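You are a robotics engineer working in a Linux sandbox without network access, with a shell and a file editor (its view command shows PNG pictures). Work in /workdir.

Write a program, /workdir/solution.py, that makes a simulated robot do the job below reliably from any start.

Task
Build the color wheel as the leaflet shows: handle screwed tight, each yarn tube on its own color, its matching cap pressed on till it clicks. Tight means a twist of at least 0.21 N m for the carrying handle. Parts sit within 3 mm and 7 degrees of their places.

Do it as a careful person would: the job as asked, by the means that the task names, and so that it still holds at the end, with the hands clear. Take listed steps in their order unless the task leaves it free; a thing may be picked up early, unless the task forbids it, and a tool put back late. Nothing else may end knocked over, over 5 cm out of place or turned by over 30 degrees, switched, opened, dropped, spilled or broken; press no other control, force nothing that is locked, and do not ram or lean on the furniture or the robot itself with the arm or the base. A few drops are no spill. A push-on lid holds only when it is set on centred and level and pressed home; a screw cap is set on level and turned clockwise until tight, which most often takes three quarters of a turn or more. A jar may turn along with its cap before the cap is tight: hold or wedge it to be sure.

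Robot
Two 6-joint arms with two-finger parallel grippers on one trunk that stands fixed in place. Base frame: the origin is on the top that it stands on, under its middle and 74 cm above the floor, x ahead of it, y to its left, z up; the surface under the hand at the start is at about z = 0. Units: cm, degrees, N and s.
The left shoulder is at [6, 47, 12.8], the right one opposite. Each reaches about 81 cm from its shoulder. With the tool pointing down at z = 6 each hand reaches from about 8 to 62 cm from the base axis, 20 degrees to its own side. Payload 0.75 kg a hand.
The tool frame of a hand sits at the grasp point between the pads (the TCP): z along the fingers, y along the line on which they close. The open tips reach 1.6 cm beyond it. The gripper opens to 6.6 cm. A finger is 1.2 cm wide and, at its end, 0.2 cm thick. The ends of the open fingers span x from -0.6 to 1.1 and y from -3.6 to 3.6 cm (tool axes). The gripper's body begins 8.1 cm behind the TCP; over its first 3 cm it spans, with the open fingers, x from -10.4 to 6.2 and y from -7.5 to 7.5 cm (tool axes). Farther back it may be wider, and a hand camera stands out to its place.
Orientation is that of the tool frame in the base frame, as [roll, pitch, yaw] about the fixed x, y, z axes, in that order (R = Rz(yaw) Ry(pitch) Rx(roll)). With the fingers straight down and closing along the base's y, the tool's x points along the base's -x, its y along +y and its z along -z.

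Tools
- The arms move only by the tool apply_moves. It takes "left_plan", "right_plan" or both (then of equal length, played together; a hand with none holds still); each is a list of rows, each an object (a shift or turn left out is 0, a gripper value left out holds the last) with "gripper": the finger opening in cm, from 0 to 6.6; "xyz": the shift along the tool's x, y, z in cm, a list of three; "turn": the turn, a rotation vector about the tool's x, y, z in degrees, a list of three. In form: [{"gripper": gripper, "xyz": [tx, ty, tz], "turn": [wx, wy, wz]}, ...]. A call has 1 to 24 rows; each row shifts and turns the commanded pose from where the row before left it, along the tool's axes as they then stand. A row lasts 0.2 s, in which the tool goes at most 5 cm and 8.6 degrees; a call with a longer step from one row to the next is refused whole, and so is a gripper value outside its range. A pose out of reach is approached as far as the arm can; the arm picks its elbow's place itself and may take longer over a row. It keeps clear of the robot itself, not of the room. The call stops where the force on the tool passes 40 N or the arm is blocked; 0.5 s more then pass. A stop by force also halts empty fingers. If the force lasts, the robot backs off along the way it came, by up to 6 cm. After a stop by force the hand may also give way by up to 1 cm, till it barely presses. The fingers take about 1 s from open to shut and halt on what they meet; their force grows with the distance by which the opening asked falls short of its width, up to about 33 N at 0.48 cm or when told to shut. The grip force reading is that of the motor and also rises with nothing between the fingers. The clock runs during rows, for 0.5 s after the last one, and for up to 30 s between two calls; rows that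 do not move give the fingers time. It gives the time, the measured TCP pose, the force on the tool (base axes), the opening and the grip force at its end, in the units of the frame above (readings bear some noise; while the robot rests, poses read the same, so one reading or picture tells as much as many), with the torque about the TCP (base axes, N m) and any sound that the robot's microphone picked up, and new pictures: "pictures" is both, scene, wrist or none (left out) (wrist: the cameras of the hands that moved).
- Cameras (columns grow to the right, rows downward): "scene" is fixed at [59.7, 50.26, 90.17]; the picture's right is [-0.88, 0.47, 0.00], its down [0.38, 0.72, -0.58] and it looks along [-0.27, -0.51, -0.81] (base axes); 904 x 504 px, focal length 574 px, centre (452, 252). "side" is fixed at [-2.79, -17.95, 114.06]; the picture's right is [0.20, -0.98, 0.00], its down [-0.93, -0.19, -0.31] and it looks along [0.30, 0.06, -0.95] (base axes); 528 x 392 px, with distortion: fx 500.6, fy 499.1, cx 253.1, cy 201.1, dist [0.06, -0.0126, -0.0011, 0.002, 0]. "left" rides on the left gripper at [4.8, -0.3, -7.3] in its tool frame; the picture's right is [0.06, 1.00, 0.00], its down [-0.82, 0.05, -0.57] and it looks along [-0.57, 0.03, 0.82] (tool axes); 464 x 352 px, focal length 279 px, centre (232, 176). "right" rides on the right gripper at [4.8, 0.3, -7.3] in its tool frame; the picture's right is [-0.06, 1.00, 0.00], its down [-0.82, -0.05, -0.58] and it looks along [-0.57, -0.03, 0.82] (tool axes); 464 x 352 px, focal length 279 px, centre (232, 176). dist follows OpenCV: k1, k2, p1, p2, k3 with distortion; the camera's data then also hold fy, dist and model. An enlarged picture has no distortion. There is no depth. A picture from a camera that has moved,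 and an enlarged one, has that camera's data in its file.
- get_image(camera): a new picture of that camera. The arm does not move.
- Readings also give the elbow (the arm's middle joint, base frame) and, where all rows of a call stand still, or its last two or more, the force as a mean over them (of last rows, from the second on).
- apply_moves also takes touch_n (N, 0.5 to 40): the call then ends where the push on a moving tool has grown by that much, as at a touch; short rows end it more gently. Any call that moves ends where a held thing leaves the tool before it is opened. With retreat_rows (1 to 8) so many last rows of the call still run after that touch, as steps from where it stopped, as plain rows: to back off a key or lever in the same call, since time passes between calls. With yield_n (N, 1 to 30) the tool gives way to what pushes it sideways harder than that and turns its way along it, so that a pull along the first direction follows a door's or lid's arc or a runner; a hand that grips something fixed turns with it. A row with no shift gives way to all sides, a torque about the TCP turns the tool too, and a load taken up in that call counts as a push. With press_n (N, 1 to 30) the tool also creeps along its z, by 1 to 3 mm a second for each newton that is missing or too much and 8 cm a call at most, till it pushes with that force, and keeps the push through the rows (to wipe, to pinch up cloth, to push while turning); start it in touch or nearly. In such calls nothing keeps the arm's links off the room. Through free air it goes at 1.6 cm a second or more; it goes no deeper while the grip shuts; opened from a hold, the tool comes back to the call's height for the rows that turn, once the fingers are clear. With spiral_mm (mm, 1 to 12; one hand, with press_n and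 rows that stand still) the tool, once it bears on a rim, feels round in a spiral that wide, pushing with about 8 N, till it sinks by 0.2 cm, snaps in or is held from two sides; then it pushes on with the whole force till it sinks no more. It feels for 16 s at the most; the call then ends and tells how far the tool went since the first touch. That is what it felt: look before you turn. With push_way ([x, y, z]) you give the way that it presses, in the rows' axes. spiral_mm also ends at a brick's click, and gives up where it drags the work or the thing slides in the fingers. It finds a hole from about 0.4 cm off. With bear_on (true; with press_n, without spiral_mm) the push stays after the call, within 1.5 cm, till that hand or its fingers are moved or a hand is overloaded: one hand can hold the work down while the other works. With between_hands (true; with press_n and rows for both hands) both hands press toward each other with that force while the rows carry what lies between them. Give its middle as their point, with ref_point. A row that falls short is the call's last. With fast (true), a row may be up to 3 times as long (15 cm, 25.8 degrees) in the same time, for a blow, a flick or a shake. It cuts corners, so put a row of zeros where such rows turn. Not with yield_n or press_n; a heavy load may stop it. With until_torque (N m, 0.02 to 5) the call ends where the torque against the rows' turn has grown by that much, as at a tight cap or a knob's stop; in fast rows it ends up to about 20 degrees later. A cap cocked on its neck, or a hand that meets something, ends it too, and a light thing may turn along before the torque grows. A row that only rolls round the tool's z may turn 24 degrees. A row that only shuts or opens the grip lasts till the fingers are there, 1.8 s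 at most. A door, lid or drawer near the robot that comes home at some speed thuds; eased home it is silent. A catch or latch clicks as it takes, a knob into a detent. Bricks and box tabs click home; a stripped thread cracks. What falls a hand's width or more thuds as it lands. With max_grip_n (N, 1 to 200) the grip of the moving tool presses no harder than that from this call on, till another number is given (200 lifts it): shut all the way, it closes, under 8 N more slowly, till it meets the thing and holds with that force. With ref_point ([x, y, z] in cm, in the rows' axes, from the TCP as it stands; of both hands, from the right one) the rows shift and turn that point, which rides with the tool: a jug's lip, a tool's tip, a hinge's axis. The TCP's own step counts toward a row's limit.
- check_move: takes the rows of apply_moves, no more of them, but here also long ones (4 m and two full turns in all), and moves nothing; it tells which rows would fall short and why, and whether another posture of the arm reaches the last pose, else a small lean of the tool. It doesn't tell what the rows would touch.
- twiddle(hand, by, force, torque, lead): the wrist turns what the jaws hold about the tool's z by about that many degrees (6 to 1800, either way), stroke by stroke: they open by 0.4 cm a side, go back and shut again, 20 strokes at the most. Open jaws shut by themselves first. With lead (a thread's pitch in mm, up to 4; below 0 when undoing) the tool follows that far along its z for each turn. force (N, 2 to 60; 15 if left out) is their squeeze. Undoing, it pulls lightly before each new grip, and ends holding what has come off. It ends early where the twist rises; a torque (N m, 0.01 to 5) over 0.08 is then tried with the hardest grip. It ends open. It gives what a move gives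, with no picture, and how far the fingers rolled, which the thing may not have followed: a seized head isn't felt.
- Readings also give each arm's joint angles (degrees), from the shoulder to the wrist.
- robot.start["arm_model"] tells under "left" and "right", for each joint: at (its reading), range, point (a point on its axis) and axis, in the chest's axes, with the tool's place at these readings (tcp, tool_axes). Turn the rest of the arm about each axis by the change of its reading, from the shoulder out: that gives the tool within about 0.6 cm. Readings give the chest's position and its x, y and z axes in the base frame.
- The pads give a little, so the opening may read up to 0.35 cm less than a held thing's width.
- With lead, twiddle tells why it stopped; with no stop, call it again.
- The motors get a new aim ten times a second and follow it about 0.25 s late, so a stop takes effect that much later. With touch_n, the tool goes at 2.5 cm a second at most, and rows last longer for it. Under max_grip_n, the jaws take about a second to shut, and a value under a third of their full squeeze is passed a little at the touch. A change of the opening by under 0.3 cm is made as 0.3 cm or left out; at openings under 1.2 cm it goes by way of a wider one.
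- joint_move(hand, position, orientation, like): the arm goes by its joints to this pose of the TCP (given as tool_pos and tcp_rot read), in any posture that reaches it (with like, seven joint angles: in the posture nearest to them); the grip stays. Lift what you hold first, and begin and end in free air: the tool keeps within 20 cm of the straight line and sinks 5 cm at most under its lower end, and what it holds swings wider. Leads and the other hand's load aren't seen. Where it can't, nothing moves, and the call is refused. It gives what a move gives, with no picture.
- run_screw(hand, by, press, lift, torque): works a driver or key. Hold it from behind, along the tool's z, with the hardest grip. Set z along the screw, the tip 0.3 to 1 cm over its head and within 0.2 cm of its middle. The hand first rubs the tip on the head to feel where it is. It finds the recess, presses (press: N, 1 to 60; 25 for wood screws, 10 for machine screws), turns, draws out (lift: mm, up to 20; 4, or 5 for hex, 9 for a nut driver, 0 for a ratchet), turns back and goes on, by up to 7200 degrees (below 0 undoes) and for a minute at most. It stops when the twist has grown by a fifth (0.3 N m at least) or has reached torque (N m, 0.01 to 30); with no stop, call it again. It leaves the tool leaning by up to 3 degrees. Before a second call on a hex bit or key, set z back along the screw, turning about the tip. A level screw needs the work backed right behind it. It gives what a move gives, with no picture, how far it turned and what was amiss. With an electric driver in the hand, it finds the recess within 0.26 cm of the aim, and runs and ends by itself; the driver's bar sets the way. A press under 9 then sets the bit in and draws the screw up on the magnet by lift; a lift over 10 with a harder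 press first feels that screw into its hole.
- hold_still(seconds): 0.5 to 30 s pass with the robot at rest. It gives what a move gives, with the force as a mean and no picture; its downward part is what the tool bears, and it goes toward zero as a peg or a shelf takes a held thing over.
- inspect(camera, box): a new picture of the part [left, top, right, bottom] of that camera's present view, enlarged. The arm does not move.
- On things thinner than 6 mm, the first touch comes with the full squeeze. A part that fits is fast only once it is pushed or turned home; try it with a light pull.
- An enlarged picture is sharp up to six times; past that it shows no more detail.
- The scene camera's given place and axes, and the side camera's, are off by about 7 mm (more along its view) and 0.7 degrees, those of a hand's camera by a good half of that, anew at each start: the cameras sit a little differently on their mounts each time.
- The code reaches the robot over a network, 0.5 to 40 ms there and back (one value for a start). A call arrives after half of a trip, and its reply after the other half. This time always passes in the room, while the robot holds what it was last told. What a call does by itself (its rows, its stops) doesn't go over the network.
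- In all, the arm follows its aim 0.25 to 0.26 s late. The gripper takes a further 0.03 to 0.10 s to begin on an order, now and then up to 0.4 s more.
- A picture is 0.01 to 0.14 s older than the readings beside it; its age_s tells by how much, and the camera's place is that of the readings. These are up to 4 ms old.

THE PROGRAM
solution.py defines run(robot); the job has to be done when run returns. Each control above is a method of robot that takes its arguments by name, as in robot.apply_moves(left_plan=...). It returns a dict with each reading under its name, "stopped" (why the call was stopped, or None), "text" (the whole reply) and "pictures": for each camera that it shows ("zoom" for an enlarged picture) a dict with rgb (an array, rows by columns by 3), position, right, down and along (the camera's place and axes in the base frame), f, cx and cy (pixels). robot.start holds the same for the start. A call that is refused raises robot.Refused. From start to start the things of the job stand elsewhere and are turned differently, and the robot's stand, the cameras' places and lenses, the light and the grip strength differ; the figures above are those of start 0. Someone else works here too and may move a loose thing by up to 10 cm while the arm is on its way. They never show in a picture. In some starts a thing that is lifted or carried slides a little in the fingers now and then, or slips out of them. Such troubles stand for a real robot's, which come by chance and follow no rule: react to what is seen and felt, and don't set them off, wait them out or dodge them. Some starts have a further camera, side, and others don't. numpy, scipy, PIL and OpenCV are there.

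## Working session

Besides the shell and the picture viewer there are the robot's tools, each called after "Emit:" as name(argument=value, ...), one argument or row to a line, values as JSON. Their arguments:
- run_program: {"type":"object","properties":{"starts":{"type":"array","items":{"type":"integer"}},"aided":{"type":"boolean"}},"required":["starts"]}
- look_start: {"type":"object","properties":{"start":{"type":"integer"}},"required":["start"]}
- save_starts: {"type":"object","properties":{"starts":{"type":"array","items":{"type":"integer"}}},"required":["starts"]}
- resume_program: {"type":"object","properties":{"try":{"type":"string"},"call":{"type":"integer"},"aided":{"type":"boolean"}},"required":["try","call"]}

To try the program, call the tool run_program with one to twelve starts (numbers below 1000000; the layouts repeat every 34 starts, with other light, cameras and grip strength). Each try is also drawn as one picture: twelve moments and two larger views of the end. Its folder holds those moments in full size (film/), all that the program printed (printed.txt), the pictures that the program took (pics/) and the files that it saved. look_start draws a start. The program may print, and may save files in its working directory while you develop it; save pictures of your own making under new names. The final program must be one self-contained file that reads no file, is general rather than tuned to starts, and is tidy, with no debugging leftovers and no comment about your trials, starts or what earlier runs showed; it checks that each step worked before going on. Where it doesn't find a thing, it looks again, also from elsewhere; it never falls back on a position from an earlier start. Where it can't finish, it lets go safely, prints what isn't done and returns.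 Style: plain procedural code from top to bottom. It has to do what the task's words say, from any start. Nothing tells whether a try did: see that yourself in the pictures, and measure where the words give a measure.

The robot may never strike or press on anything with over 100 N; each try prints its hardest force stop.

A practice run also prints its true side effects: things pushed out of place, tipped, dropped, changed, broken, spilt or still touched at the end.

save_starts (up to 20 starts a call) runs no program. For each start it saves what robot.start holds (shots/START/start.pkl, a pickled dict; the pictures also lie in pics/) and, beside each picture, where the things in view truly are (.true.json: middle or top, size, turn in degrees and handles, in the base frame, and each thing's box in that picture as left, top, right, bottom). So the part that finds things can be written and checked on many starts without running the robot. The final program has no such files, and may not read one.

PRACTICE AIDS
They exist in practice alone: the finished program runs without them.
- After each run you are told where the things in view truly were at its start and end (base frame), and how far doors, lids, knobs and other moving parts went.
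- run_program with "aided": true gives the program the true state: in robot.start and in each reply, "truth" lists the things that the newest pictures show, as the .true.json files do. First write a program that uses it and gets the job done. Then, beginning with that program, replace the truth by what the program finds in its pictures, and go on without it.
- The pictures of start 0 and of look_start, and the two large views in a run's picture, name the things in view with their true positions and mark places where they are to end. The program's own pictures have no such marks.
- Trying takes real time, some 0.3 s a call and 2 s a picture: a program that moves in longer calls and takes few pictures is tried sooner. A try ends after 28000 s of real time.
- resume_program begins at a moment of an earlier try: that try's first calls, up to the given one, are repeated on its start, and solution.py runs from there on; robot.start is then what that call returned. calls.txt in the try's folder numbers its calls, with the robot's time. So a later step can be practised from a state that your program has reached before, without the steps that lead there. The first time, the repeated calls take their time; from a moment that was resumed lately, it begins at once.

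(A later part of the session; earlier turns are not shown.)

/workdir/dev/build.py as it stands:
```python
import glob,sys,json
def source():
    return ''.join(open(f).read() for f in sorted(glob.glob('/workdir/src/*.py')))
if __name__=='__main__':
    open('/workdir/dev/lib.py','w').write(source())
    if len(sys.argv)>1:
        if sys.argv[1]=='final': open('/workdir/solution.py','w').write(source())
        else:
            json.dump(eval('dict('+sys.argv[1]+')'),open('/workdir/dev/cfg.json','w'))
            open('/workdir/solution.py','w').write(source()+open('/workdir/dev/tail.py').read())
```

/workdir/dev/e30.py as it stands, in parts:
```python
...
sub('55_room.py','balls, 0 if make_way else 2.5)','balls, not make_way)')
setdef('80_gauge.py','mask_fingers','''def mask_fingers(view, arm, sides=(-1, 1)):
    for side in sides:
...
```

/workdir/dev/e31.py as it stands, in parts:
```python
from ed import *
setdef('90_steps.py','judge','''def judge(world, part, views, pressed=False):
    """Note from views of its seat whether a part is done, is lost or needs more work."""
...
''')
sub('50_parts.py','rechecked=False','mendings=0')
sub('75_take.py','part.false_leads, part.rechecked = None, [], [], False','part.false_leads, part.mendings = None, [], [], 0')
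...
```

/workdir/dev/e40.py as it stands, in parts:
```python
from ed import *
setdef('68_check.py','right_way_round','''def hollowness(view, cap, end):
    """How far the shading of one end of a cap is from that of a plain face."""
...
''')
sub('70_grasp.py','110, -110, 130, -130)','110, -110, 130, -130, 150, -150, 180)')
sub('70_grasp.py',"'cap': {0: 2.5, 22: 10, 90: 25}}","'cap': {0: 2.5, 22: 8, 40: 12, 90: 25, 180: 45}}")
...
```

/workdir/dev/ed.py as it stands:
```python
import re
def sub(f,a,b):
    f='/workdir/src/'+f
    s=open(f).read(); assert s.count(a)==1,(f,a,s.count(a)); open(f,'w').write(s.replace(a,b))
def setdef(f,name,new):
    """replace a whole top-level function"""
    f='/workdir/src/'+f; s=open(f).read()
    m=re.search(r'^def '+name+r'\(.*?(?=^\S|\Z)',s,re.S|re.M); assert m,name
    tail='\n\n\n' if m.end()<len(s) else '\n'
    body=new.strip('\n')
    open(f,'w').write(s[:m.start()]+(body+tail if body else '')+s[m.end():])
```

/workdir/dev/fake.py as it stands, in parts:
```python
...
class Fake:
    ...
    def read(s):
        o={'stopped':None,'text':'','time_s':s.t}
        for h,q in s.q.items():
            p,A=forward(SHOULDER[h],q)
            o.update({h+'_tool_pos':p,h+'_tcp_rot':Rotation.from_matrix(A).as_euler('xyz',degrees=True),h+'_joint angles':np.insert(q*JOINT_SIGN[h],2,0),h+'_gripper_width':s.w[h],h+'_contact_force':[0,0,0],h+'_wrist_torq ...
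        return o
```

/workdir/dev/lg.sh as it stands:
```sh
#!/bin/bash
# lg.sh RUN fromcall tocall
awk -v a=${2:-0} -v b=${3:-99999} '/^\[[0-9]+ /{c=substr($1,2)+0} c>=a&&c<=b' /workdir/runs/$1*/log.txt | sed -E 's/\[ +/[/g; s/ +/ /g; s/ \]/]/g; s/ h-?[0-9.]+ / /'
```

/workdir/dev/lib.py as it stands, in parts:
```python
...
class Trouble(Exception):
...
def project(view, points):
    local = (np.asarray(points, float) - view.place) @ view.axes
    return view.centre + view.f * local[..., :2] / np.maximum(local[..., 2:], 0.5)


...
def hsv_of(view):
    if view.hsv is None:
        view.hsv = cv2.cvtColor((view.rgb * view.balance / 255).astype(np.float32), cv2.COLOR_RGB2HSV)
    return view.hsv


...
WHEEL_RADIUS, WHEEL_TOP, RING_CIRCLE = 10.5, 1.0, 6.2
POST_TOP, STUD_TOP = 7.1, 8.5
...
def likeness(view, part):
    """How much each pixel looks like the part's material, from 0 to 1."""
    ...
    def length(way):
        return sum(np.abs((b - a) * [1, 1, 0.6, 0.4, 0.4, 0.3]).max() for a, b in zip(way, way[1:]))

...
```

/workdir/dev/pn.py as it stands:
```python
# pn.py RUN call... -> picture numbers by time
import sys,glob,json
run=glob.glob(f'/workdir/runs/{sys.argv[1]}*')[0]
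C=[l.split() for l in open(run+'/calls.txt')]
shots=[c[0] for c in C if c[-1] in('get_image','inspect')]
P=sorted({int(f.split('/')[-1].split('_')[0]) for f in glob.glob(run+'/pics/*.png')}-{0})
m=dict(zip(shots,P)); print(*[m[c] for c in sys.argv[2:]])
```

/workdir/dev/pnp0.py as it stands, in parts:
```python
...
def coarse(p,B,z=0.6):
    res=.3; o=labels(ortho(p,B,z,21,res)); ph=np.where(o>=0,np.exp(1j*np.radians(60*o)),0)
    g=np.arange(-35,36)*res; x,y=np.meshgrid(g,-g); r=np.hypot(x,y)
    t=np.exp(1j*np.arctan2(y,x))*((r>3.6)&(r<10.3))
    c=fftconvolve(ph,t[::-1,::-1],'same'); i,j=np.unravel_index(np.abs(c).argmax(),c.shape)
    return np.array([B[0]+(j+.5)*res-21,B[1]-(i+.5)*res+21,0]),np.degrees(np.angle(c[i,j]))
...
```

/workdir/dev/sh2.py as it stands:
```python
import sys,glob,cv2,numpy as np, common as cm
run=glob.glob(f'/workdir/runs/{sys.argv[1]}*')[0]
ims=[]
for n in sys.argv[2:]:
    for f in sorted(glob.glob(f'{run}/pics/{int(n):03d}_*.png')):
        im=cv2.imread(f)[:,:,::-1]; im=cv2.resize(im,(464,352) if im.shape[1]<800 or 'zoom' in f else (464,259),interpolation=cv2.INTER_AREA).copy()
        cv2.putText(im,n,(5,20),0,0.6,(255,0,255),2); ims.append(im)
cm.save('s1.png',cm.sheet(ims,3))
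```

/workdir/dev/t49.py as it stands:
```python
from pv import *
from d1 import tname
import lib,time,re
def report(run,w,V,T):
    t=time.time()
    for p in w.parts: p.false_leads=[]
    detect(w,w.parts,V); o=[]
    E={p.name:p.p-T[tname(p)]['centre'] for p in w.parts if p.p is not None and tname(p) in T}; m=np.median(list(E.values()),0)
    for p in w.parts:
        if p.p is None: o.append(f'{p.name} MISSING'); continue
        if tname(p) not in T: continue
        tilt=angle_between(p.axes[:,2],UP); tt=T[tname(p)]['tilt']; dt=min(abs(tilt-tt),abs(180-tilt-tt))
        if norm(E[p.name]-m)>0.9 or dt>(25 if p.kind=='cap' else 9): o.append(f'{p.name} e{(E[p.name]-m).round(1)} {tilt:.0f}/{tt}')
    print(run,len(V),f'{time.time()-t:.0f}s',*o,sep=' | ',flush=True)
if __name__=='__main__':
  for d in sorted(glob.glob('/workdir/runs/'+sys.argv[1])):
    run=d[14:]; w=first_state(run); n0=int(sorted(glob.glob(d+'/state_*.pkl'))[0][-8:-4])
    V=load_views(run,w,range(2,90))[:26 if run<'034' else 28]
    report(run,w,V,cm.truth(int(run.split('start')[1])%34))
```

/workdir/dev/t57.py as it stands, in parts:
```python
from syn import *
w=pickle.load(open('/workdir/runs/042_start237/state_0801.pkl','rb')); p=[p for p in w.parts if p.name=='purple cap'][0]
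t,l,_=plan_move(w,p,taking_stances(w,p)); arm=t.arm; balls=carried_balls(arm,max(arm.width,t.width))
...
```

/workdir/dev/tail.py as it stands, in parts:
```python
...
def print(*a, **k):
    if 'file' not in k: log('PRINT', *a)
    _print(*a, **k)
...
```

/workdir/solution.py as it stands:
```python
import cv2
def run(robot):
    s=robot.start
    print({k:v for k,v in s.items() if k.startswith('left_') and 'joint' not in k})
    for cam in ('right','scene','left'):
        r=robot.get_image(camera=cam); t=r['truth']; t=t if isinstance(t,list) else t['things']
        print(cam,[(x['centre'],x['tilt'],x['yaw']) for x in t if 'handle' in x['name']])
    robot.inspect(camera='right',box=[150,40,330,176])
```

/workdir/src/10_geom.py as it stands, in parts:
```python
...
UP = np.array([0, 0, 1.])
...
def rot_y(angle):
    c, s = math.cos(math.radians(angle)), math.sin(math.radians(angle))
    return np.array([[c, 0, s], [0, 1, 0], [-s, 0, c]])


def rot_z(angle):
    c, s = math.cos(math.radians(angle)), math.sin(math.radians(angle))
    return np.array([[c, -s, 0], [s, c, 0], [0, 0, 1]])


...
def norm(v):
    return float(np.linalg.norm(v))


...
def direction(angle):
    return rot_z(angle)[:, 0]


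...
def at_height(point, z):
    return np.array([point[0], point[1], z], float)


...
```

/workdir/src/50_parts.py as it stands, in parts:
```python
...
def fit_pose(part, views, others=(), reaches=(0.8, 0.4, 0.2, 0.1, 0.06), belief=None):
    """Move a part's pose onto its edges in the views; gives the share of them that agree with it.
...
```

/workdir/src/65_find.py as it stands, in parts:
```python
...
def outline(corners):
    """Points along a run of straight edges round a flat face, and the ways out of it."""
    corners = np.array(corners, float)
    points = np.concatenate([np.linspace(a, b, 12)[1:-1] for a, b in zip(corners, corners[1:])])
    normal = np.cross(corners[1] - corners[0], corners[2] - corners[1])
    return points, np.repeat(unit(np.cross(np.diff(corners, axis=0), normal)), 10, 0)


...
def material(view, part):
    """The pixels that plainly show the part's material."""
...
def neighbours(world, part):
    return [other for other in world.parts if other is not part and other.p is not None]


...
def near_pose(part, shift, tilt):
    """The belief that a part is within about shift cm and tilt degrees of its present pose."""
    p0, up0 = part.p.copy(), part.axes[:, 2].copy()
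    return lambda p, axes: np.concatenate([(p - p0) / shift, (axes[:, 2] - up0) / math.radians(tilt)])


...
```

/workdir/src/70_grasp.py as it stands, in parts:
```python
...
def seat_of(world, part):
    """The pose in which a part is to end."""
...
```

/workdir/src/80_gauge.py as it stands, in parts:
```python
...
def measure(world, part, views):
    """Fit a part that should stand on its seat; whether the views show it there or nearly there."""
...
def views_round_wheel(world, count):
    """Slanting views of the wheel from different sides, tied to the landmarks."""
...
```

```bash
cd /workdir/dev; grep -n "^HUES\|^HUE_WIDTHS\|HUES, " ../src/*.py; python - <<'E'
from ed import *
setdef('65_find.py','material','''def material(view, part):
    """The pixels that plainly show the part's material; glare washes a yellow out."""
    hue, saturation, value = np.moveaxis(hsv_of(view), -1, 0)
    if part.color in ('red', 'orange', 'yellow'):
        washed_out = (part.color == 'yellow') & (value > 0.94) & (np.abs(hue - 61) < 8) & (saturation > 0.19)
        return (likeness(view, part) > 0.4) & (saturation > 0.43) | washed_out
    if part.color:
        return likeness(view, part) > 0.22
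    return (likeness(view, part) > 0.42) & (saturation < (0.52 if part.kind == 'plate' else 0.25))
''')
E
python build.py; (timeout 560 python t49.py '04[2]*' > /tmp/a.txt 2>&1 &  timeout 560 python t49.py '03[39]*' > /tmp/b.txt 2>&1; wait); cat /tmp/a.txt /tmp/b.txt
```

```text
../src/30_camera.py:6:HUES = np.array([357, 22, 48, 131, 224, 274.])
../src/30_camera.py:7:HUE_WIDTHS = np.array([15, 12, 12, 40, 26, 28.])
042_start229 | 28 | 10s
042_start230 | 28 | 11s
042_start231 | 28 | 10s | plate e[ 0.8 -0.1  0.6] 2/0 | yellow cap e[-0.1  0.1  0.4] 123/0
042_start233 | 28 | 11s
042_start234 | 28 | 11s
042_start235 | 28 | 10s
042_start236 | 28 | 11s
042_start237 | 28 | 13s
033_start141 | 26 | 10s
033_start142 | 26 | 10s
033_start147 | 26 | 10s
033_start148 | 26 | 10s
033_start149 | 26 | 10s
033_start150 | 26 | 9s | orange cap MISSING | purple cap e[-0.   0.   0.4] 61/0
039_start219 | 28 | 10s
039_start221 | 28 | 11s | spacer e[ 0.1 -0.2 -1.4] 71/0
039_start222 | 28 | 12s
039_start223 | 28 | 13s
039_start225 | 28 | 12s
039_start226 | 28 | 13s
039_start227 | 28 | 13s
039_start228 | 28 | 13s
```

```bash
cd /workdir/dev; cat r4.py; python sh2.py 042_start231 $(python pn.py 042_start231 825 827)
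```

```text
# r4.py RUN n... : raw refit views
import sys,glob,pickle,cv2,numpy as np,common as cm, lib
ims=[]
for n in sys.argv[2:]:
    D=pickle.load(open(glob.glob(f'/workdir/runs/{sys.argv[1]}*/{int(n):04d}_refit.pkl')[0],'rb'))
    im=D['views'][0].rgb.copy(); cv2.putText(im,n,(5,20),0,0.6,(255,0,255),2); ims.append(im)
cm.save('s1.png',cm.sheet(ims,3))
```

View /workdir/view/s1.png

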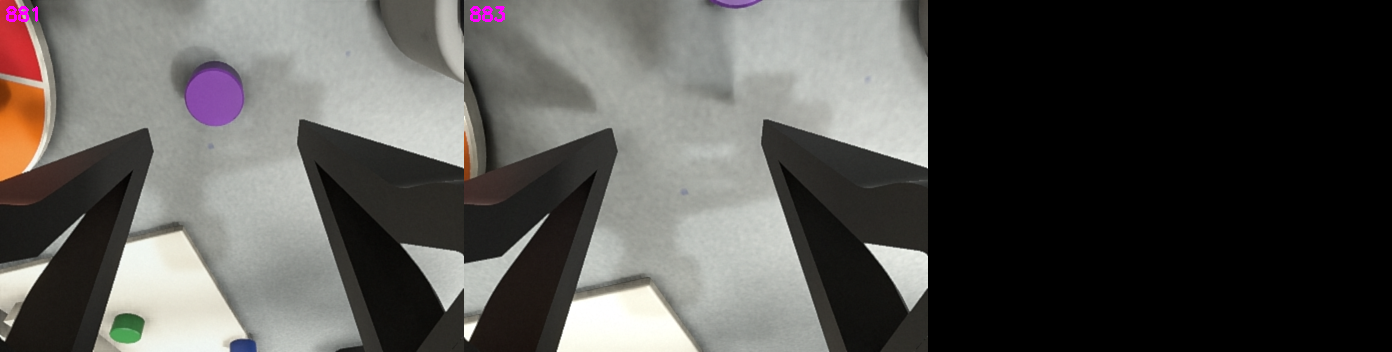

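```bash
cd /workdir/dev; cat h_one.py; ls /workdir/runs/042_start237/state* | tr '\n' ' ' | sed 's#/workdir/runs/042_start237/##g'; python build.py "dump=1,state='/workdir/runs/042_start237/state_0801.pkl',hook='/workdir/dev/h_one.py',parts=['purple cap']"
```

```text
def build(world):
    get_bearings(world)
    for name in CFG['parts']:
        part=[p for p in world.parts if p.name==name][0]
        work_on(world,part,lambda: part.done)
    raise Enough
state_0059.pkl state_0083.pkl state_0133.pkl state_0204.pkl state_0244.pkl state_0268.pkl state_0284.pkl state_0296.pkl state_0316.pkl state_0382.pkl state_0421.pkl state_0459.pkl state_0503.pkl state_0542.pkl state_0650.pkl state_0689.pkl state_0731.pkl state_0765.pkl state_0801.pkl 
```

Emit:
resume_program(
  try="042_start237",
  call=801,
  aided=true,
)

```text
start 237: the program ran to its end; ended at 1392 s after 311 calls; force stops 2, the hardest at 50 N; side effects: none; picture: runs/046_start237/film.png
truly, at the start (base frame, cm): color wheel base middle [33.9, 7.6, 4.3], turned 10.0 degrees; long spacer middle [46.5, -21.1, 2.9], turned 13.0 degrees; tube guide plate middle [24.7, -29.4, 2.2], turned -82.0 degrees; red yarn tube middle [23.6, 27.4, 5.6], turned -33.0 degrees; orange yarn tube middle [22.1, 40.6, 5.6], turned -36.0 degrees; yellow yarn tube middle [32.6, 26.5, 5.6], turned -64.0 degrees; green yarn tube middle [19.9, 32.6, 5.6], turned -124.0 degrees; blue yarn tube middle [45.6, 26.9, 5.6], turned -135.0 degrees; purple yarn tube middle [33.2, 38.3, 5.6], turned -26.0 degrees; carrying handle middle [46.3, -12.7, 2.2], turned -26.0 degrees; red tube cap middle [37.8, 27.4, 1.6], turned -162.0 degrees; orange tube cap middle [26.6, 51.4, 1.6], turned 165.0 degrees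; yellow tube cap middle [32.1, 44.8, 1.6], turned 53.0 degrees; green tube cap middle [35.0, 53.7, 1.6], turned -103.0 degrees; blue tube cap middle [20.2, 47.1, 1.6], turned 9.0 degrees; purple tube cap middle [47.9, 36.1, 1.2], turned -111.0 degrees
truly, at the end (base frame, cm): color wheel base middle [33.9, 7.6, 4.3], turned 10.0 degrees; tube guide plate middle [33.9, 7.6, 6.2], turned 9.0 degrees; red yarn tube middle [32.8, 13.8, 5.8], turned -27.0 degrees; orange yarn tube middle [44.0, 22.5, 1.3], turned 60.0 degrees; yellow yarn tube middle [39.7, 5.4, 5.8], turned -48.0 degrees; green yarn tube middle [35.1, 1.5, 6.2], turned -136.0 degrees; blue yarn tube middle [33.3, 3.9, 7.0], turned -76.0 degrees; purple yarn tube middle [32.0, 10.9, 7.0], turned -77.0 degrees; carrying handle middle [33.9, 7.6, 10.5], turned -103.0 degrees; red tube cap middle [42.9, 18.5, 0.8], turned -127.0 degrees; orange tube cap middle [38.2, 12.5, 6.6], turned 144.0 degrees; yellow tube cap middle [38.1, 9.4, 7.2], turned 29.0 degrees; green tube cap middle [35.0, 53.7, 1.6], turned -103.0 degrees; blue tube cap middle [20.2, 47.1, 1.6], turned 9.0 degrees; purple tube cap middle [-4.9, 37.9, 1.5], turned -35.0 degrees; bandana middle [32.0, -48.7, 2.3], its own corners [[22.6, -42.7, 0.2], [31.7, -48.4, 0.1], [40.2, -52.9, 0.3], [30.1, -48.1, 5.7]], 18% lying open
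purple cap: the purple cap is not to be seen on its seat
purple cap: the purple cap is not where it was
purple cap: the purple cap is not where it was
purple cap: there is no way to take the purple cap
purple cap: the purple cap is not where it was
purple cap: the purple cap is not where it was
purple cap: the purple cap is not where it was
purple cap: the purple cap is not to be found
purple cap: there is no way to take the purple cap
purple cap: the purple cap is not where it was
purple cap: the purple cap is not where it was
purple cap: the purple cap is not where it was
purple cap: the purple cap is not where it was
purple cap: there is no way to take the purple cap
purple cap: the purple cap is not to be found
purple cap: the purple cap is not where it was
purple cap: the purple cap is not where it was
purple cap: the purple cap is not where it was
Stopped: gave up on the purple cap.
Not done: purple cap, blue cap, green cap.
```

```bash
cd /workdir/dev; bash lg.sh 046_start237 0 900 | cut -c1-160 | head -50; grep -n "stop" /workdir/runs/046_start237/calls.txt | head; sed -n '795,806p' /workdir/runs/046_start237/calls.txt; sed -n '795,806p' /workdir/runs/042_start237/calls.txt; head -3 /workdir/runs/046_start237/calls.txt
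```

```text
[801 0s] wheel [33.64 7.87 100.63]
[801 0s] PLAN 0.5s purple cap 
 take left c0.6 lean-0 p[47.66 36.59 1.48] w5.5 q[-12. 35. 78. -4. 85. -12.] 
 seat left c0.0 lean-0 p[27.82 10.1 10.] w5.5 q[-60. 17. 90. 0. 73. -45.]
[803 968s] refit purple cap [47.5 36.31 1.33] up[17.81 -0.12 54.46] T[47.9, 36.1, 1.2] t20 sh0.84 d[-0.16 -0.29 -0.15]
[803 968s] evidence 1.0
[805 970s] refit purple cap [47.44 36.38 1.21] up[18.01 -0.19 54.4] T[47.9, 36.1, 1.2] t20 sh0.86 d[-0.06 0.07 -0.12]
[808 974s] grip left 0 -> 2.98
[817 990s] gauge 1.4s purple cap [28.06 10.35 13.18] up[0.19 -0.72 57.3] T[28.3, 10.1, 13.3] t2 sh0.34 n3 miss[0.23 0.26] d[0.25 0.23 0.17]
[823 996s] gauge 1.4s purple cap [27.61 10.07 11.84] up[1.58 0.14 57.28] T[27.9, 9.8, 11.9] t1 sh0.24 n3 miss[-0.23 -0.03] d[-0.13 -0.03 0.01]
[829 1003s] lined up [0.05 0.04 0.54] calls 6
[832 1005s] lowered [-0.01 -0.01 0.1] F [-1. -0.8 1.2] purple cap [27.81 10.09 10.]
[836 1009s] pressed False [-2.1 -1.6 12.8] moved [-0.38 0.37 -2.11] calls 4
[837 1010s] grip left 5.5 -> 5.54
[841 1014s] MEASURED False purple cap [27.42 10.47 7.89] up[1.21 -0.76 57.28] T[-4.9, 37.9, 1.6] t90 sh0.00/0.00 n2 False
[841 1014s] PRINT purple cap: the purple cap is not to be seen on its seat
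[846 1022s] MEASURED False purple cap lost sh0.22/0.22 n2 False
[855 1034s] detect 0.2s 
 purple cap [33.95 11.87 6.79] up[-11.29 56.04 3.9] T[-4.9, 37.9, 1.5] t90
[857 1036s] PRINT purple cap: the purple cap is not where it was
[865 1046s] detect 0.3s 
 purple cap [33.91 12.35 7.52] up[0. 0. 57.3] T[-4.9, 37.9, 1.5] t90
[865 1046s] PLAN 0.4s purple cap 
 take left c3.4 lean-20 p[33.91 12.35 7.52] w5.5 q[-50. 10. 108. -5. 43. -167.] 
 seat left c1.4 lean-20 p[27.82 10.1 10.] w5.5 q[-67. 9. 104. 19. 56. 119.]
[867 1050s] PRINT purple cap: the purple cap is not where it was
[876 1064s] detect 0.2s 
 purple cap [31.45 10.49 7.02] up[0. 0. 57.3] T[-4.9, 37.9, 1.5] t90
[876 1064s] PRINT purple cap: there is no way to take the purple cap
[885 1077s] detect 0.2s 
 purple cap [31.15 11.79 7.3] up[0. 0. 57.3] T[-4.9, 37.9, 1.5] t90
[885 1077s] PLAN 0.4s purple cap 
 take left c5.8 lean-20 p[31.15 11.79 7.3] w5.5 q[-47. 13. 104. -21. 54. -111.] 
 seat left c1.6 lean-20 p[27.82 10.1 10.] w4.3 q[-54. 28. 75. -12. 93. -38.]
[887 1081s] PRINT purple cap: the purple cap is not where it was
[896 1099s] detect 0.2s 
 purple cap [30.95 11.6 6.98] up[0. 0. 57.3] T[-4.9, 37.9, 1.5] t90
[896 1099s] PLAN 2.4s purple cap 
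 take left c11.4 lean20 p[30.95 11.6 6.98] w5.5 q[-47. 13. 104. -21. 54. 69.] 
 seat left c7.7 lean20 p[27.82 10.1 10.] w5.5 q[-65. 7. 107. 15. 51. -43.]
[898 1106s] PRINT purple cap: the purple cap is not where it was
795 953.3 s apply_moves
796 954.2 s apply_moves
797 956.6 s apply_moves
798 958.1 s apply_moves
799 958.1 s inspect
800 963.1 s apply_moves
801 963.1 s inspect
802 968.3 s apply_moves
803 968.3 s get_image
804 970.3 s apply_moves
805 970.3 s get_image
806 971.3 s apply_moves
795 950.3 s apply_moves
796 951.2 s apply_moves
797 953.2 s apply_moves
798 954.7 s apply_moves
799 954.7 s inspect
800 959.7 s apply_moves
801 959.7 s inspect
802 977.3 s apply_moves
803 980.7 s apply_moves
1 0.0 s get_image
2 1.6 s apply_moves
3 4.1 s apply_moves
```

View /workdir/runs/046_start237/film.png

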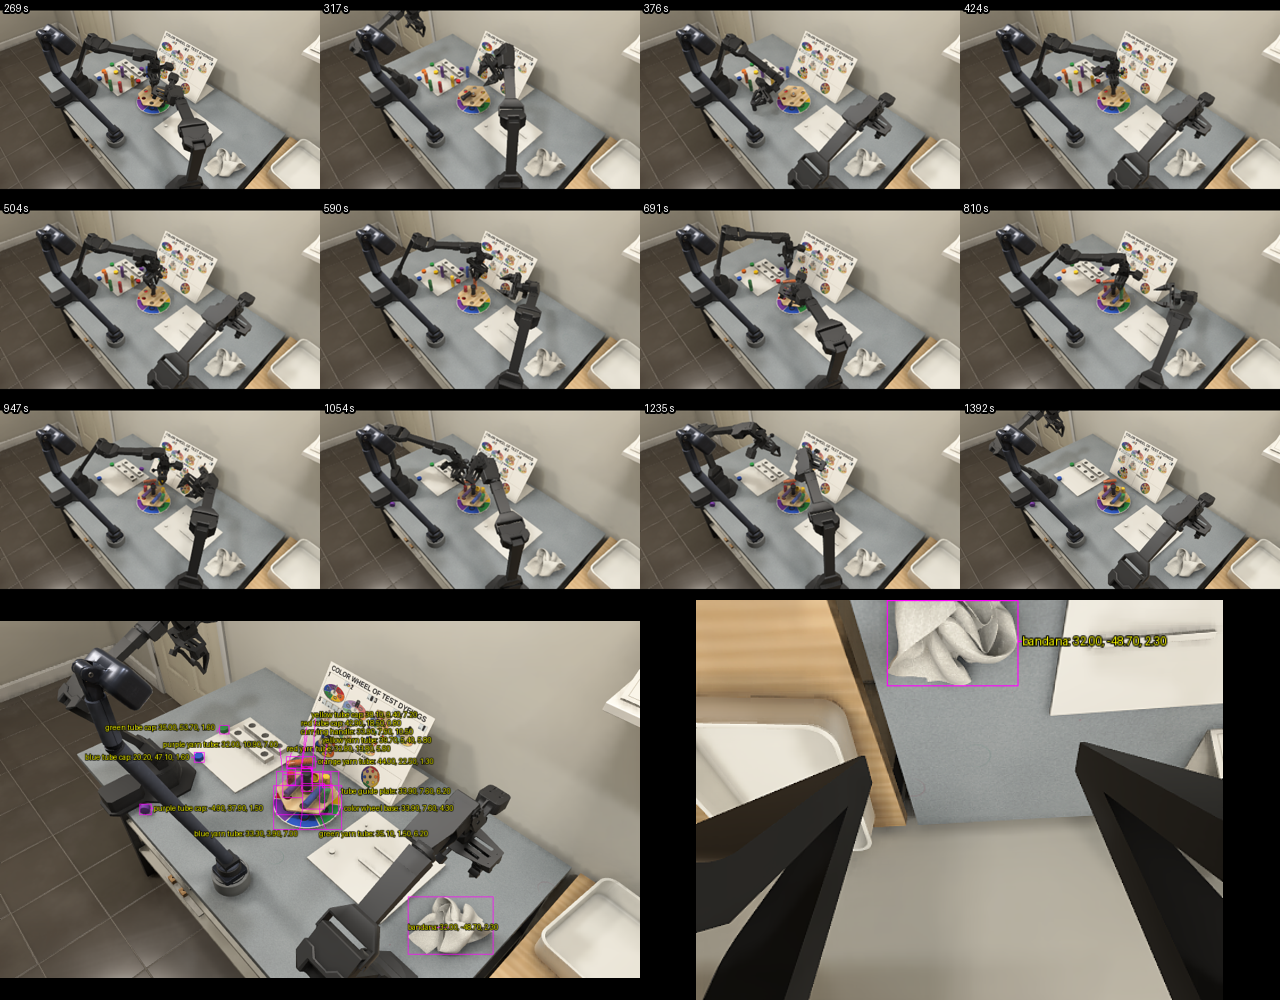

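```bash
cd /workdir; cat src/30_camera.py src/40_wheel.py; sed -n '76,200p' src/60_start.py | head -30; cat > dev/lint.py <<'E'
import ast,re,sys
s=open('/workdir/dev/lib.py').read(); t=ast.parse(s)
names=[n.id for n in ast.walk(t) if isinstance(n,ast.Name) and isinstance(n.ctx,ast.Load)]
for n in t.body:
    defs=[n.name] if isinstance(n,(ast.FunctionDef,ast.ClassDef)) else [x.id for x in ast.walk(n) if isinstance(x,ast.Name) and isinstance(x.ctx,ast.Store)] if isinstance(n,ast.Assign) else [a.asname or a.name for a in n.names] if isinstance(n,(ast.Import,ast.ImportFrom)) else []
    for d in defs:
        if d not in names: print('unused',d)
import builtins
top={d for n in t.body for d in ([n.name] if isinstance(n,(ast.FunctionDef,ast.ClassDef)) else [x.id for x in ast.walk(n) if isinstance(x,ast.Name) and isinstance(x.ctx,ast.Store)] if isinstance(n,ast.Assign) else [a.asname or a.name for a in n.names] if isinstance(n,(ast.Import,ast.ImportFrom)) else [])}|set(dir(builtins))
for f in t.body:
    if isinstance(f,ast.FunctionDef):
        st={x.id for x in ast.walk(f) if isinstance(x,ast.Name) and isinstance(x.ctx,ast.Store)}|{x.arg for x in ast.walk(f) if isinstance(x,ast.arg)}
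        ld={x.id for x in ast.walk(f) if isinstance(x,ast.Name) and isinstance(x.ctx,ast.Load)}
        inner={x.name for x in ast.walk(f) if isinstance(x,(ast.FunctionDef,ast.ExceptHandler)) and x is not f}
        if st-ld-{'_'}: print(f.name,'unused local',st-ld-{'_'})
        if ld-st-top-inner: print(f.name,'UNDEFINED',ld-st-top-inner)
L=s.split('\n')
print('long',[(i+1,len(l)) for i,l in enumerate(L) if len(l)>120])
print('blank',[s[:m.start()].count('\n')+1 for m in re.finditer(r'\n{4,}',s)])
E
python dev/lint.py
```

```text
# ---------------------------------------------------------------- pictures

COLORS = ('red', 'orange', 'yellow', 'green', 'blue', 'purple')    # clockwise round the wheel
TUBE_ORDER = ('red', 'orange', 'yellow', 'purple', 'blue', 'green')
HUES = np.array([357, 22, 48, 131, 224, 274.])
HUE_WIDTHS = np.array([15, 12, 12, 40, 26, 28.])
CAMERA_PLACE = {'left': np.array([4.75, -0.285, -7.25]), 'right': np.array([4.75, 0.285, -7.25])}
CAMERA_AXES = {'left': rot_z(176.55) @ rot_y(35.1) @ rot_z(-90), 'right': rot_z(-176.55) @ rot_y(35.1) @ rot_z(-90)}


def as_view(picture):
    axes = np.stack([picture['right'], picture['down'], picture['along']], 1)
    return Record(rgb=picture['rgb'], place=np.array(picture['position'], float), axes=axes, f=picture['f'],
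                  centre=np.array([picture['cx'], picture['cy']]), hand=None, balance=np.ones(3),
                  hsv=None, smooth=None, labels=None, free=None, likeness={})


def hand_camera(name, error, q):
    """Place and axes of a hand's camera at the true joint angles q."""
    p, axes = forward(SHOULDER[name] + error[6:9], q)
    return p + axes @ (CAMERA_PLACE[name] + error[9:12]), axes @ turn_matrix(error[12:15]) @ CAMERA_AXES[name]


def apply_calibration(view, error):
    q = view.motors + error[:6]
    view.place, view.axes = hand_camera(view.hand, error, q)
    view.tool = forward(SHOULDER[view.hand] + error[6:9], q)
    view.f = view.given_f * (1 + error[15])


def hand_view(arm, picture):
    view = as_view(picture)
    axes = Rotation.from_matrix(view.axes @ CAMERA_AXES[arm.name].T).as_matrix()
    motors = inverse(SHOULDER[arm.name], view.place - axes @ CAMERA_PLACE[arm.name], axes, arm.motors)
    view.motors = arm.motors if motors is None else motors
    view.hand, view.given_f, view.width, view.balance = arm.name, view.f, arm.width, arm.balance
    apply_calibration(view, arm.error)
    return view


def look(arm):
    return hand_view(arm, arm.robot.get_image(camera=arm.name)['pictures'][arm.name])


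def project(view, points):
    local = (np.asarray(points, float) - view.place) @ view.axes
    return view.centre + view.f * local[..., :2] / np.maximum(local[..., 2:], 0.5)


def rays(view, pixels):
    flat = (np.asarray(pixels, float) - view.centre) / view.f
    return unit(np.concatenate([flat, np.ones_like(flat[..., :1])], -1) @ view.axes.T)


def on_level(view, pixels, z):
    d = rays(view, pixels)
    return view.place + d * (z - view.place[2]) / np.minimum(d[..., 2:], -0.02)


def in_picture(view, pixels, border=2):
    return np.all((pixels > border) & (pixels < np.array(view.rgb.shape[1::-1]) - border), -1)


def sample(image, pixels, nearest=False, outside=None):
    grid = np.clip(pixels - 0.5, -1e4, 1e4).astype(np.float32).reshape(len(pixels), -1, 2)
    border = {'borderMode': cv2.BORDER_REPLICATE} if outside is None else {'borderValue': outside}
    values = cv2.remap(image, grid, None, cv2.INTER_NEAREST if nearest else cv2.INTER_LINEAR, **border)
    return values.reshape(pixels.shape[:-1] + image.shape[2:])


def level_grid(centre, half, cell, z):
    """Points of a level square; rows run along x and columns along y."""
    steps = np.arange(-round(half / cell), round(half / cell) + 1) * cell
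    x, y = np.meshgrid(centre[0] + steps, centre[1] + steps, indexing='ij')
    return np.stack([x, y, np.full(x.shape, float(z))], -1)


def hsv_of(view):
    if view.hsv is None:
        view.hsv = cv2.cvtColor((view.rgb * view.balance / 255).astype(np.float32), cv2.COLOR_RGB2HSV)
    return view.hsv


def white_balance(views):
    """Factors for red, green and blue that make the nearly grey pixels of these views grey."""
    pixels = np.concatenate([view.rgb[::4, ::4].reshape(-1, 3) for view in views]).astype(float)
    grey = pixels[(pixels.min(1) > 0.72 * pixels.max(1)) & (pixels.min(1) > 90) & (pixels.max(1) < 250)]
    return np.median(grey.mean(1, keepdims=True) / grey, 0) * [0.99, 1, 1.01]


def smoothed(view):
    if view.smooth is None:
        view.smooth = cv2.GaussianBlur(np.sqrt(view.rgb.astype(np.float32) / 255), (0, 0), 0.7) * 1.5
    return view.smooth


def color_labels(view):
    """For each pixel the number of the wheel color that it shows, or -1."""
    if view.labels is None:
        hsv = hsv_of(view)
        table = np.abs(wrap(np.arange(361)[:, None] - HUES)).argmin(1).astype(np.int16)
        view.labels = table[hsv[..., 0].astype(int)]
        view.labels[(hsv[..., 1] < 0.36) | (hsv[..., 2] < 0.15)] = -1
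    return view.labels


def image_normals(view, points, tangents, outward):
    """Pixels of edge points and the unit normals of the edges there, on the outward side."""
    pixels = project(view, points)
    t = unit(project(view, points + 0.01 * tangents) - pixels)
    normals = np.stack([t[:, 1], -t[:, 0]], 1)
    side = ((project(view, points + 0.01 * outward) - pixels) * normals).sum(1)
    return pixels, normals * np.where(side < 0, -1, 1)[:, None]


def strongest_rise(image, pixels, normals, reach):
    """Where the image rises most along each normal, and by how much per pixel."""
    steps = np.arange(-reach - 1, reach + 1.01, 0.5)
    profile = sample(image, pixels[:, None] + steps[None, :, None] * normals[:, None])
    rise = profile[:, 2:] - profile[:, :-2]
    best = rise[:, 1:-1].argmax(1) + 1
    before, peak, after = (rise[np.arange(len(pixels)), best + k] for k in (-1, 0, 1))
    shift = np.clip(0.5 * (before - after) / np.minimum(before - 2 * peak + after, -1e-6), -1, 1)
    return pixels + (steps[1:-1][best] + 0.5 * shift)[:, None] * normals, peak


def moved_view(view, change):
    return Record(**{**vars(view), 'place': view.place + change[:3], 'axes': turn_matrix(change[3:]) @ view.axes})


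# ---------------------------------------------------------------- the wheel base
#
# The wheel's pose is its middle (x, y) and the heading of its red sector.

WHEEL_RADIUS, WHEEL_TOP, RING_CIRCLE = 10.5, 1.0, 6.2
POST_TOP, STUD_TOP = 7.1, 8.5


def wheel_pattern():
    """Points on the sectors' edges, with the outward normal and the sector's number."""
    rows = []
    for k in range(6):
        for angle in np.linspace(-26, 26, 14):
            rows.append([*10.27 * direction(angle - 60 * k), *direction(angle - 60 * k), k])
        for angle in np.linspace(-22, 22, 6):
            rows.append([*3.59 * direction(angle - 60 * k), *-direction(angle - 60 * k), k])
        for side in (-1, 1):
            line = rot_z(side * 28.75 - 60 * k)
            rows += [[*r * line[:, 0], *side * line[:, 1], k] for r in np.linspace(4, 9.9, 10)]
    rows = np.array(rows)
    return rows[:, :3], rows[:, 3:6], rows[:, 6].astype(int)


SECTOR_POINTS, SECTOR_NORMALS, SECTOR_NUMBERS = wheel_pattern()


def on_wheel(wheel, points, z=WHEEL_TOP):
    return np.asarray(points) @ rot_z(wheel[2]).T + at_height(wheel, z)


def spot_wheel(view, around, half):
    """The wheel's rough pose from the run of its colors, and the share of it that showed."""
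    cell = 0.35
    grid = level_grid(around, half + WHEEL_RADIUS, cell, WHEEL_TOP)
    labels = sample(color_labels(view), project(view, grid), nearest=True, outside=-1)
    phase = np.where(labels >= 0, np.exp(1j * np.radians(60 * labels)), 0)
    disc = level_grid((0, 0), WHEEL_RADIUS, cell, 0)
    r = np.hypot(disc[..., 0], disc[..., 1])
    template = np.exp(1j * np.arctan2(disc[..., 1], disc[..., 0])) * ((r > 3.6) & (r < 10.3))
    match = fftconvolve(phase, template[::-1, ::-1], 'same') / np.abs(template).sum()
    best = np.unravel_index(np.abs(match).argmax(), match.shape)
    return np.array([*grid[best][:2], np.degrees(np.angle(match[best]))]), abs(match[best])


def sector_edges(view, wheel, reach):
    """Sector edges found near where the pose puts them: pattern points, pixels and normals."""
    outward = SECTOR_NORMALS @ rot_z(wheel[2]).T
    pixels, normals = image_normals(view, on_wheel(wheel, SECTOR_POINTS), np.cross(outward, UP), outward)
    whiteness = cv2.GaussianBlur(view.rgb.min(2).astype(np.float32), (0, 0), 0.6)
    found, rise = strongest_rise(whiteness, pixels, normals, reach)
    inside = sample(color_labels(view), found - 2.5 * normals, nearest=True, outside=-1)
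    good = in_picture(view, found, 4) & (rise > 10) & (inside == SECTOR_NUMBERS)
    return SECTOR_POINTS[good], found[good], normals[good]


def edge_misses(view, wheel, edges):
    points, found, normals = edges
    return ((project(view, on_wheel(wheel, points)) - found) * normals).sum(1)


def match_pattern(view, around):
    """Sector edges and the wheel's rough pose in a view whose own pose is still uncertain."""
    wheel, share = spot_wheel(view, around, 12)
    if share < 0.3:
        return None
    for reach in (10, 6, 3, 2):
        edges = sector_edges(view, wheel, reach)
        if len(edges[0]) < 90:
            return None
        fit = least_squares(lambda x: edge_misses(moved_view(view, x), wheel, edges), np.zeros(6),
                            loss='cauchy', f_scale=reach / 8, max_nfev=12)
        view = moved_view(view, fit.x)
    return (edges, wheel) if np.median(np.abs(fit.fun)) < 0.6 else None


def solve_calibration(arms, sightings, wheel):
    """Fit both arms' errors and the wheel's pose to all sightings; gives each one's median miss."""
    size = len(ERROR_SPREAD)

    def misses(x):
        errors = {arm.name: x[k * size:(k + 1) * size] * ERROR_SPREAD for k, arm in enumerate(arms)}
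        for view, _ in sightings:
            apply_calibration(view, errors[view.hand])
        return [edge_misses(view, x[-3:], edges) for view, edges in sightings]

    def residuals(x):
        return np.concatenate([np.concatenate(misses(x)) / 0.9, x[:-3]])

    x = np.concatenate([arm.error / ERROR_SPREAD for arm in arms] + [wheel])
    x = least_squares(residuals, x, max_nfev=8).x
    x = least_squares(residuals, x, loss='soft_l1', f_scale=1.0, max_nfev=12).x
    for k, arm in enumerate(arms):
        arm.error = x[k * size:(k + 1) * size] * ERROR_SPREAD
        update_pose(arm)
    return x[-3:], [np.median(np.abs(m)) for m in misses(x)]


def telling_postures(arm, wheel, count, allowed):
    """Postures that look at the wheel and together tell most about the arm's errors."""
    rng = np.random.default_rng(0)
    middle = at_height(wheel, WHEEL_TOP)
    marks = middle + 10 * np.array([direction(a) for a in range(0, 360, 60)])
    options = []
    for _ in range(4000):
        gaze = rot_z(rng.uniform(-180, 180)) @ rot_y(180 + rng.uniform(0, 45)) @ rot_z(rng.uniform(-180, 180))
        axes = gaze @ rot_y(35)
        place = middle - 2 * gaze[:, 0] - rng.uniform(24, 34) * gaze[:, 2]
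        q = joints_for(arm, place - axes @ CAMERA_PLACE[arm.name], axes)
        if comfortable(q) and abs(q[5]) < 150 and allowed(q):
            options.append(q)
            if len(options) == 70:
                break

    def seen(q, error):
        place, axes = hand_camera(arm.name, error, q + error[:6])
        local = (marks - place) @ axes
        return (280 * (1 + error[15]) * local[:, :2] / local[:, 2:]).ravel()

    slopes = [np.stack([seen(q, e) - seen(q, 0 * e) for e in np.diag(ERROR_SPREAD)], 1) / 0.4 for q in options]
    known, chosen = np.eye(len(ERROR_SPREAD)), []
    while options and len(chosen) < count:
        best = int(np.argmax([np.linalg.slogdet(known + s.T @ s)[1] for s in slopes]))
        slope = slopes.pop(best)
        known += slope.T @ slope
        chosen.append(options.pop(best))
    return sorted(chosen, key=lambda q: q[5])



def overview_postures(world, arm, count):
    """Random postures that look down on the table from high up."""
    side, found = np.sign(SHOULDER[arm.name][1]), []
    for _ in range(6 * count):
        lean = world.rng.normal(0, 14, 2)
        axes = turn_matrix([*lean, 0]) @ tool_down(world.rng.uniform(0, 360), -20)
        place = world.rng.uniform((12, -4, 34), (44, 56, 46)) * [1, side, 1]
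        q = joints_for(arm, place - axes @ CAMERA_PLACE[arm.name], axes)
        if comfortable(q) and abs(q[5]) < 140:
            found.append(q)
    return [q for q, room in zip(found, clearance(world, arm, found, hand_balls(OPEN))) if room > 3][:count]


def coverage(view, cells):
    """How well a view shows each of these points."""
    sight = cells - view.place
    shown = (sample(open_area(view), project(view, cells), True, 0) > 0) & (sight @ view.axes[:, 2] > 5)
    return shown * np.minimum(1, 44 / np.linalg.norm(sight, axis=1)) ** 2 * np.clip(-unit(sight)[:, 2] * 3 - 1.5, 0, 1)


def survey(world, count, around=None, earlier=()):
    """Take count views that, with the earlier ones, best cover the table or the part of it round a point."""
    cells = level_grid((33, 0), 60, 4, 3).reshape(-1, 3)
    cells = cells[(cells[:, 0] > 8) & (cells[:, 0] < 58)]
    need = np.where(cells[:, 1] > 0, 1.5, 1.0) if around is None else np.exp(-cdist(cells, [around])[:, 0] / 8)
    for view in earlier:
        need = need * 0.75 ** coverage(view, cells)
    options, chosen = [], []
unused POST_TOP
unused run
long [(594, 121), (1119, 125), (1234, 123), (1267, 126), (1291, 121), (1434, 123), (1447, 123), (1579, 122), (1615, 124), (1988, 126), (2296, 123), (2371, 123)]
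blank [580]
```

```bash
cd /workdir/dev; python - <<'E'
import re
s=open('build.py').read()
s=s.replace("return ''.join(open(f).read() for f in sorted(glob.glob('/workdir/src/*.py')))","return '\\n\\n\\n'.join(open(f).read().strip('\\n') for f in sorted(glob.glob('/workdir/src/*.py')))+'\\n'")
open('build.py','w').write(s)
from ed import *
sub('40_wheel.py','POST_TOP, STUD_TOP = 7.1, 8.5','STUD_TOP = 8.5')
sub('40_wheel.py','WHEEL_RADIUS, WHEEL_TOP, RING_CIRCLE = 10.5, 1.0, 6.2\nSTUD_TOP = 8.5','WHEEL_RADIUS, WHEEL_TOP, RING_CIRCLE, STUD_TOP = 10.5, 1.0, 6.2, 8.5')
E
python build.py; awk 'length>120{print NR": "$0}' lib.py; head -20 lib.py
```

```text
592: FINGER_OUTLINE = np.array([[x, y, z] for z, xs, ys in ((1.75, (-0.35, 0.9), (0.0, 0.35)), (-3, (-2.1, 2.2), (0.35, 2.7)),
1117: BOARD_OUTLINE = outline([[x, y, 0.8] for x, y in ((13.5, 13.9), (-13.5, 13.9), (-13.5, -13.9), (13.5, -13.9), (13.5, 13.9))])
1232:         points = centres[:, None] + length[..., None] * np.cross(sight, across)[:, None] + width[:, None] * across[:, None]
1265:     rests = [(1.8, UP)] if kind == 'plate' else [(0.6 + half, UP)] + [(0.5 + radius, direction(a)) for a in range(0, 180, 20)]
1289:         _, distinct = np.unique(np.round(np.hstack([centres / 3, np.abs(ups[:, 2:])])[order]), axis=0, return_index=True)
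1432:                 thing.p, thing.axes = at_height(wheel, 0) + turn @ (thing.p - at_height(world.wheel, 0)), turn @ thing.axes
1445:         tipped = [rot_z(angle) @ rot_y(25) for angle in range(0, 360, 90)] + ([part.axes] if part.axes[2, 2] < 0.8 else [])
1577:     kept, turned = (fit_pose(trial, [view], neighbours(world, part), belief=near_pose(trial, 0.5, 8)) for trial in trials)
1613: GRIP_HEIGHTS = {'spacer': (1.1, 0), 'plate': (0.5,), 'handle': (2.4, 0.3, -2.4), 'tube': (3.3, 1.5, 0, -2.5), 'cap': (0.1,)}
1986:             angle = 8 * min(along_pads - 0.6, 0) ** 2 + (3 * (side @ sides[0]) ** 2 if sides else 3 * (along_pads - 0.7) ** 2)
2294:         if part.p is None and (world.plate.done or not part.color) and norm((part.last - seat_of(world, part)[0])[:2]) < 2:
2369:         capped = any(other.done and other.kind == 'cap' and other.color == part.color for other in neighbours(world, part))
import itertools
import math
import re
from types import SimpleNamespace as Record

import cv2
import numpy as np
from scipy.optimize import least_squares
from scipy.signal import fftconvolve
from scipy.spatial.distance import cdist
from scipy.spatial.transform import Rotation

# ---------------------------------------------------------------- the robot (cm, degrees)

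SHOULDER = {'left': np.array([6, 47, 12.8]), 'right': np.array([6, -47, 12.8])}
JOINT_SIGN = {'left': np.array([-1, 1, 1, -1, 1, -1.]), 'right': np.ones(6)}
UPPER_ARM, FOREARM, HAND, ELBOW_BEND = 30.585, 30.0, 19.972, 11.227
JOINT_LOW = np.array([-175, -104, 2, -175, -105, -175.])
JOINT_HIGH = np.array([175, 70, 178, 175, 126, 175.])
PARKED = np.array([0, -35, 100, 0, 100, 0.])
```

```bash
cd /workdir/dev; python - <<'E'
from ed import *
sub('10_geom.py','import itertools\n','''"""Build the color wheel: spacer, guide plate and handle on the post, then the six yarn tubes and their caps.

The arms calibrate themselves on the wheel's pattern and find the parts with their hand cameras. Each part
is taken, stood up or handed over by way of the table if need be, gauged over its seat by the other hand's
camera, seated and looked at. Whatever goes wrong raises Trouble, and the step is planned anew.
"""

import itertools
''')
sub('50_parts.py','''FINGER_OUTLINE = np.array([[x, y, z] for z, xs, ys in ((1.75, (-0.35, 0.9), (0.0, 0.35)), (-3, (-2.1, 2.2), (0.35, 2.7)),
                                                       (-5, (-2.95, 2.95), (0.5, 3.2))) for x in xs for y in ys])''',
'''FINGER_OUTLINE = np.array([[x, y, z] for z, xs, ys in ((1.75, (-0.35, 0.9), (0.0, 0.35)),
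                                                       (-3, (-2.1, 2.2), (0.35, 2.7)),
                                                       (-5, (-2.95, 2.95), (0.5, 3.2))) for x in xs for y in ys])''')
sub('65_find.py','''BOARD_OUTLINE = outline([[x, y, 0.8] for x, y in ((13.5, 13.9), (-13.5, 13.9), (-13.5, -13.9), (13.5, -13.9), (13.5, 13.9))])''',
'''BOARD_OUTLINE = outline([[13.5 * x, 13.9 * y, 0.8] for x, y in ((1, 1), (-1, 1), (-1, -1), (1, -1), (1, 1))])''')
sub('65_find.py','''        points = centres[:, None] + length[..., None] * np.cross(sight, across)[:, None] + width[:, None] * across[:, None]
        pixels = project(view, points)''','''        offsets = length[..., None] * np.cross(sight, across)[:, None] + width[:, None] * across[:, None]
        pixels = project(view, centres[:, None] + offsets)''')
sub('65_find.py','''    rests = [(1.8, UP)] if kind == 'plate' else [(0.6 + half, UP)] + [(0.5 + radius, direction(a)) for a in range(0, 180, 20)]
''','''    lying = [(0.5 + radius, direction(a)) for a in range(0, 180, 20)]
    rests = [(1.8, UP)] if kind == 'plate' else [(0.6 + half, UP)] + lying
''')
sub('65_find.py','''        _, distinct = np.unique(np.round(np.hstack([centres / 3, np.abs(ups[:, 2:])])[order]), axis=0, return_index=True)
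''','''        coarse = np.round(np.hstack([centres / 3, np.abs(ups[:, 2:])]))
        _, distinct = np.unique(coarse[order], axis=0, return_index=True)
''')
sub('68_check.py','''                thing.p, thing.axes = at_height(wheel, 0) + turn @ (thing.p - at_height(world.wheel, 0)), turn @ thing.axes
''','''                thing.p = at_height(wheel, 0) + turn @ (thing.p - at_height(world.wheel, 0))
                thing.axes = turn @ thing.axes
''')
sub('68_check.py','''        tipped = [rot_z(angle) @ rot_y(25) for angle in range(0, 360, 90)] + ([part.axes] if part.axes[2, 2] < 0.8 else [])
''','''        tipped = [rot_z(angle) @ rot_y(25) for angle in range(0, 360, 90)]
        tipped += [part.axes] if part.axes[2, 2] < 0.8 else []
''')
sub('68_check.py','''    kept, turned = (fit_pose(trial, [view], neighbours(world, part), belief=near_pose(trial, 0.5, 8)) for trial in trials)
''','''    kept, turned = (fit_pose(trial, [view], neighbours(world, part), belief=near_pose(trial, 0.5, 8))
                    for trial in trials)
''')
sub('70_grasp.py',"""'handle': (2.4, 0.3, -2.4), 'tube'""","""'handle': (2.4, 0.3, -2.4),
                'tube'""")
sub('80_gauge.py','''            angle = 8 * min(along_pads - 0.6, 0) ** 2 + (3 * (side @ sides[0]) ** 2 if sides else 3 * (along_pads - 0.7) ** 2)
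''','''            angle = 8 * min(along_pads - 0.6, 0) ** 2 + 3 * (side @ sides[0] if sides else along_pads - 0.7) ** 2
''')
sub('90_steps.py','''        if part.p is None and (world.plate.done or not part.color) and norm((part.last - seat_of(world, part)[0])[:2]) < 2:
            measure(world, part, views_round_wheel(world, 2))
''','''        may_be_seated = part.p is None and (world.plate.done or not part.color)
        if may_be_seated and norm((part.last - seat_of(world, part)[0])[:2]) < 2:
            measure(world, part, views_round_wheel(world, 2))
''')
sub('90_steps.py','''        capped = any(other.done and other.kind == 'cap' and other.color == part.color for other in neighbours(world, part))
''','''        capped = any(other.done and (other.kind, other.color) == ('cap', part.color)
                     for other in neighbours(world, part))
''')
E
python build.py; python lint.py; python build.py "dump=1"; python - <<'E'
used={0,1,2,3,4,6,8,9,10,16,23,35,36,39,40,44,48,50,54,56,58,62,64,65,108,109,112,115,122,130,141,142,147,148,149,150,181,219,221,222,223,225,226,227,228,229,230,231,233,234,235,236,237}
from collections import Counter
c=Counter(u%34 for u in used if u>100); print([l for l in range(34) if c[l]==0])
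E
```

```text
unused run
long []
blank []
[0, 1, 2, 3, 4, 8, 9, 16]
```

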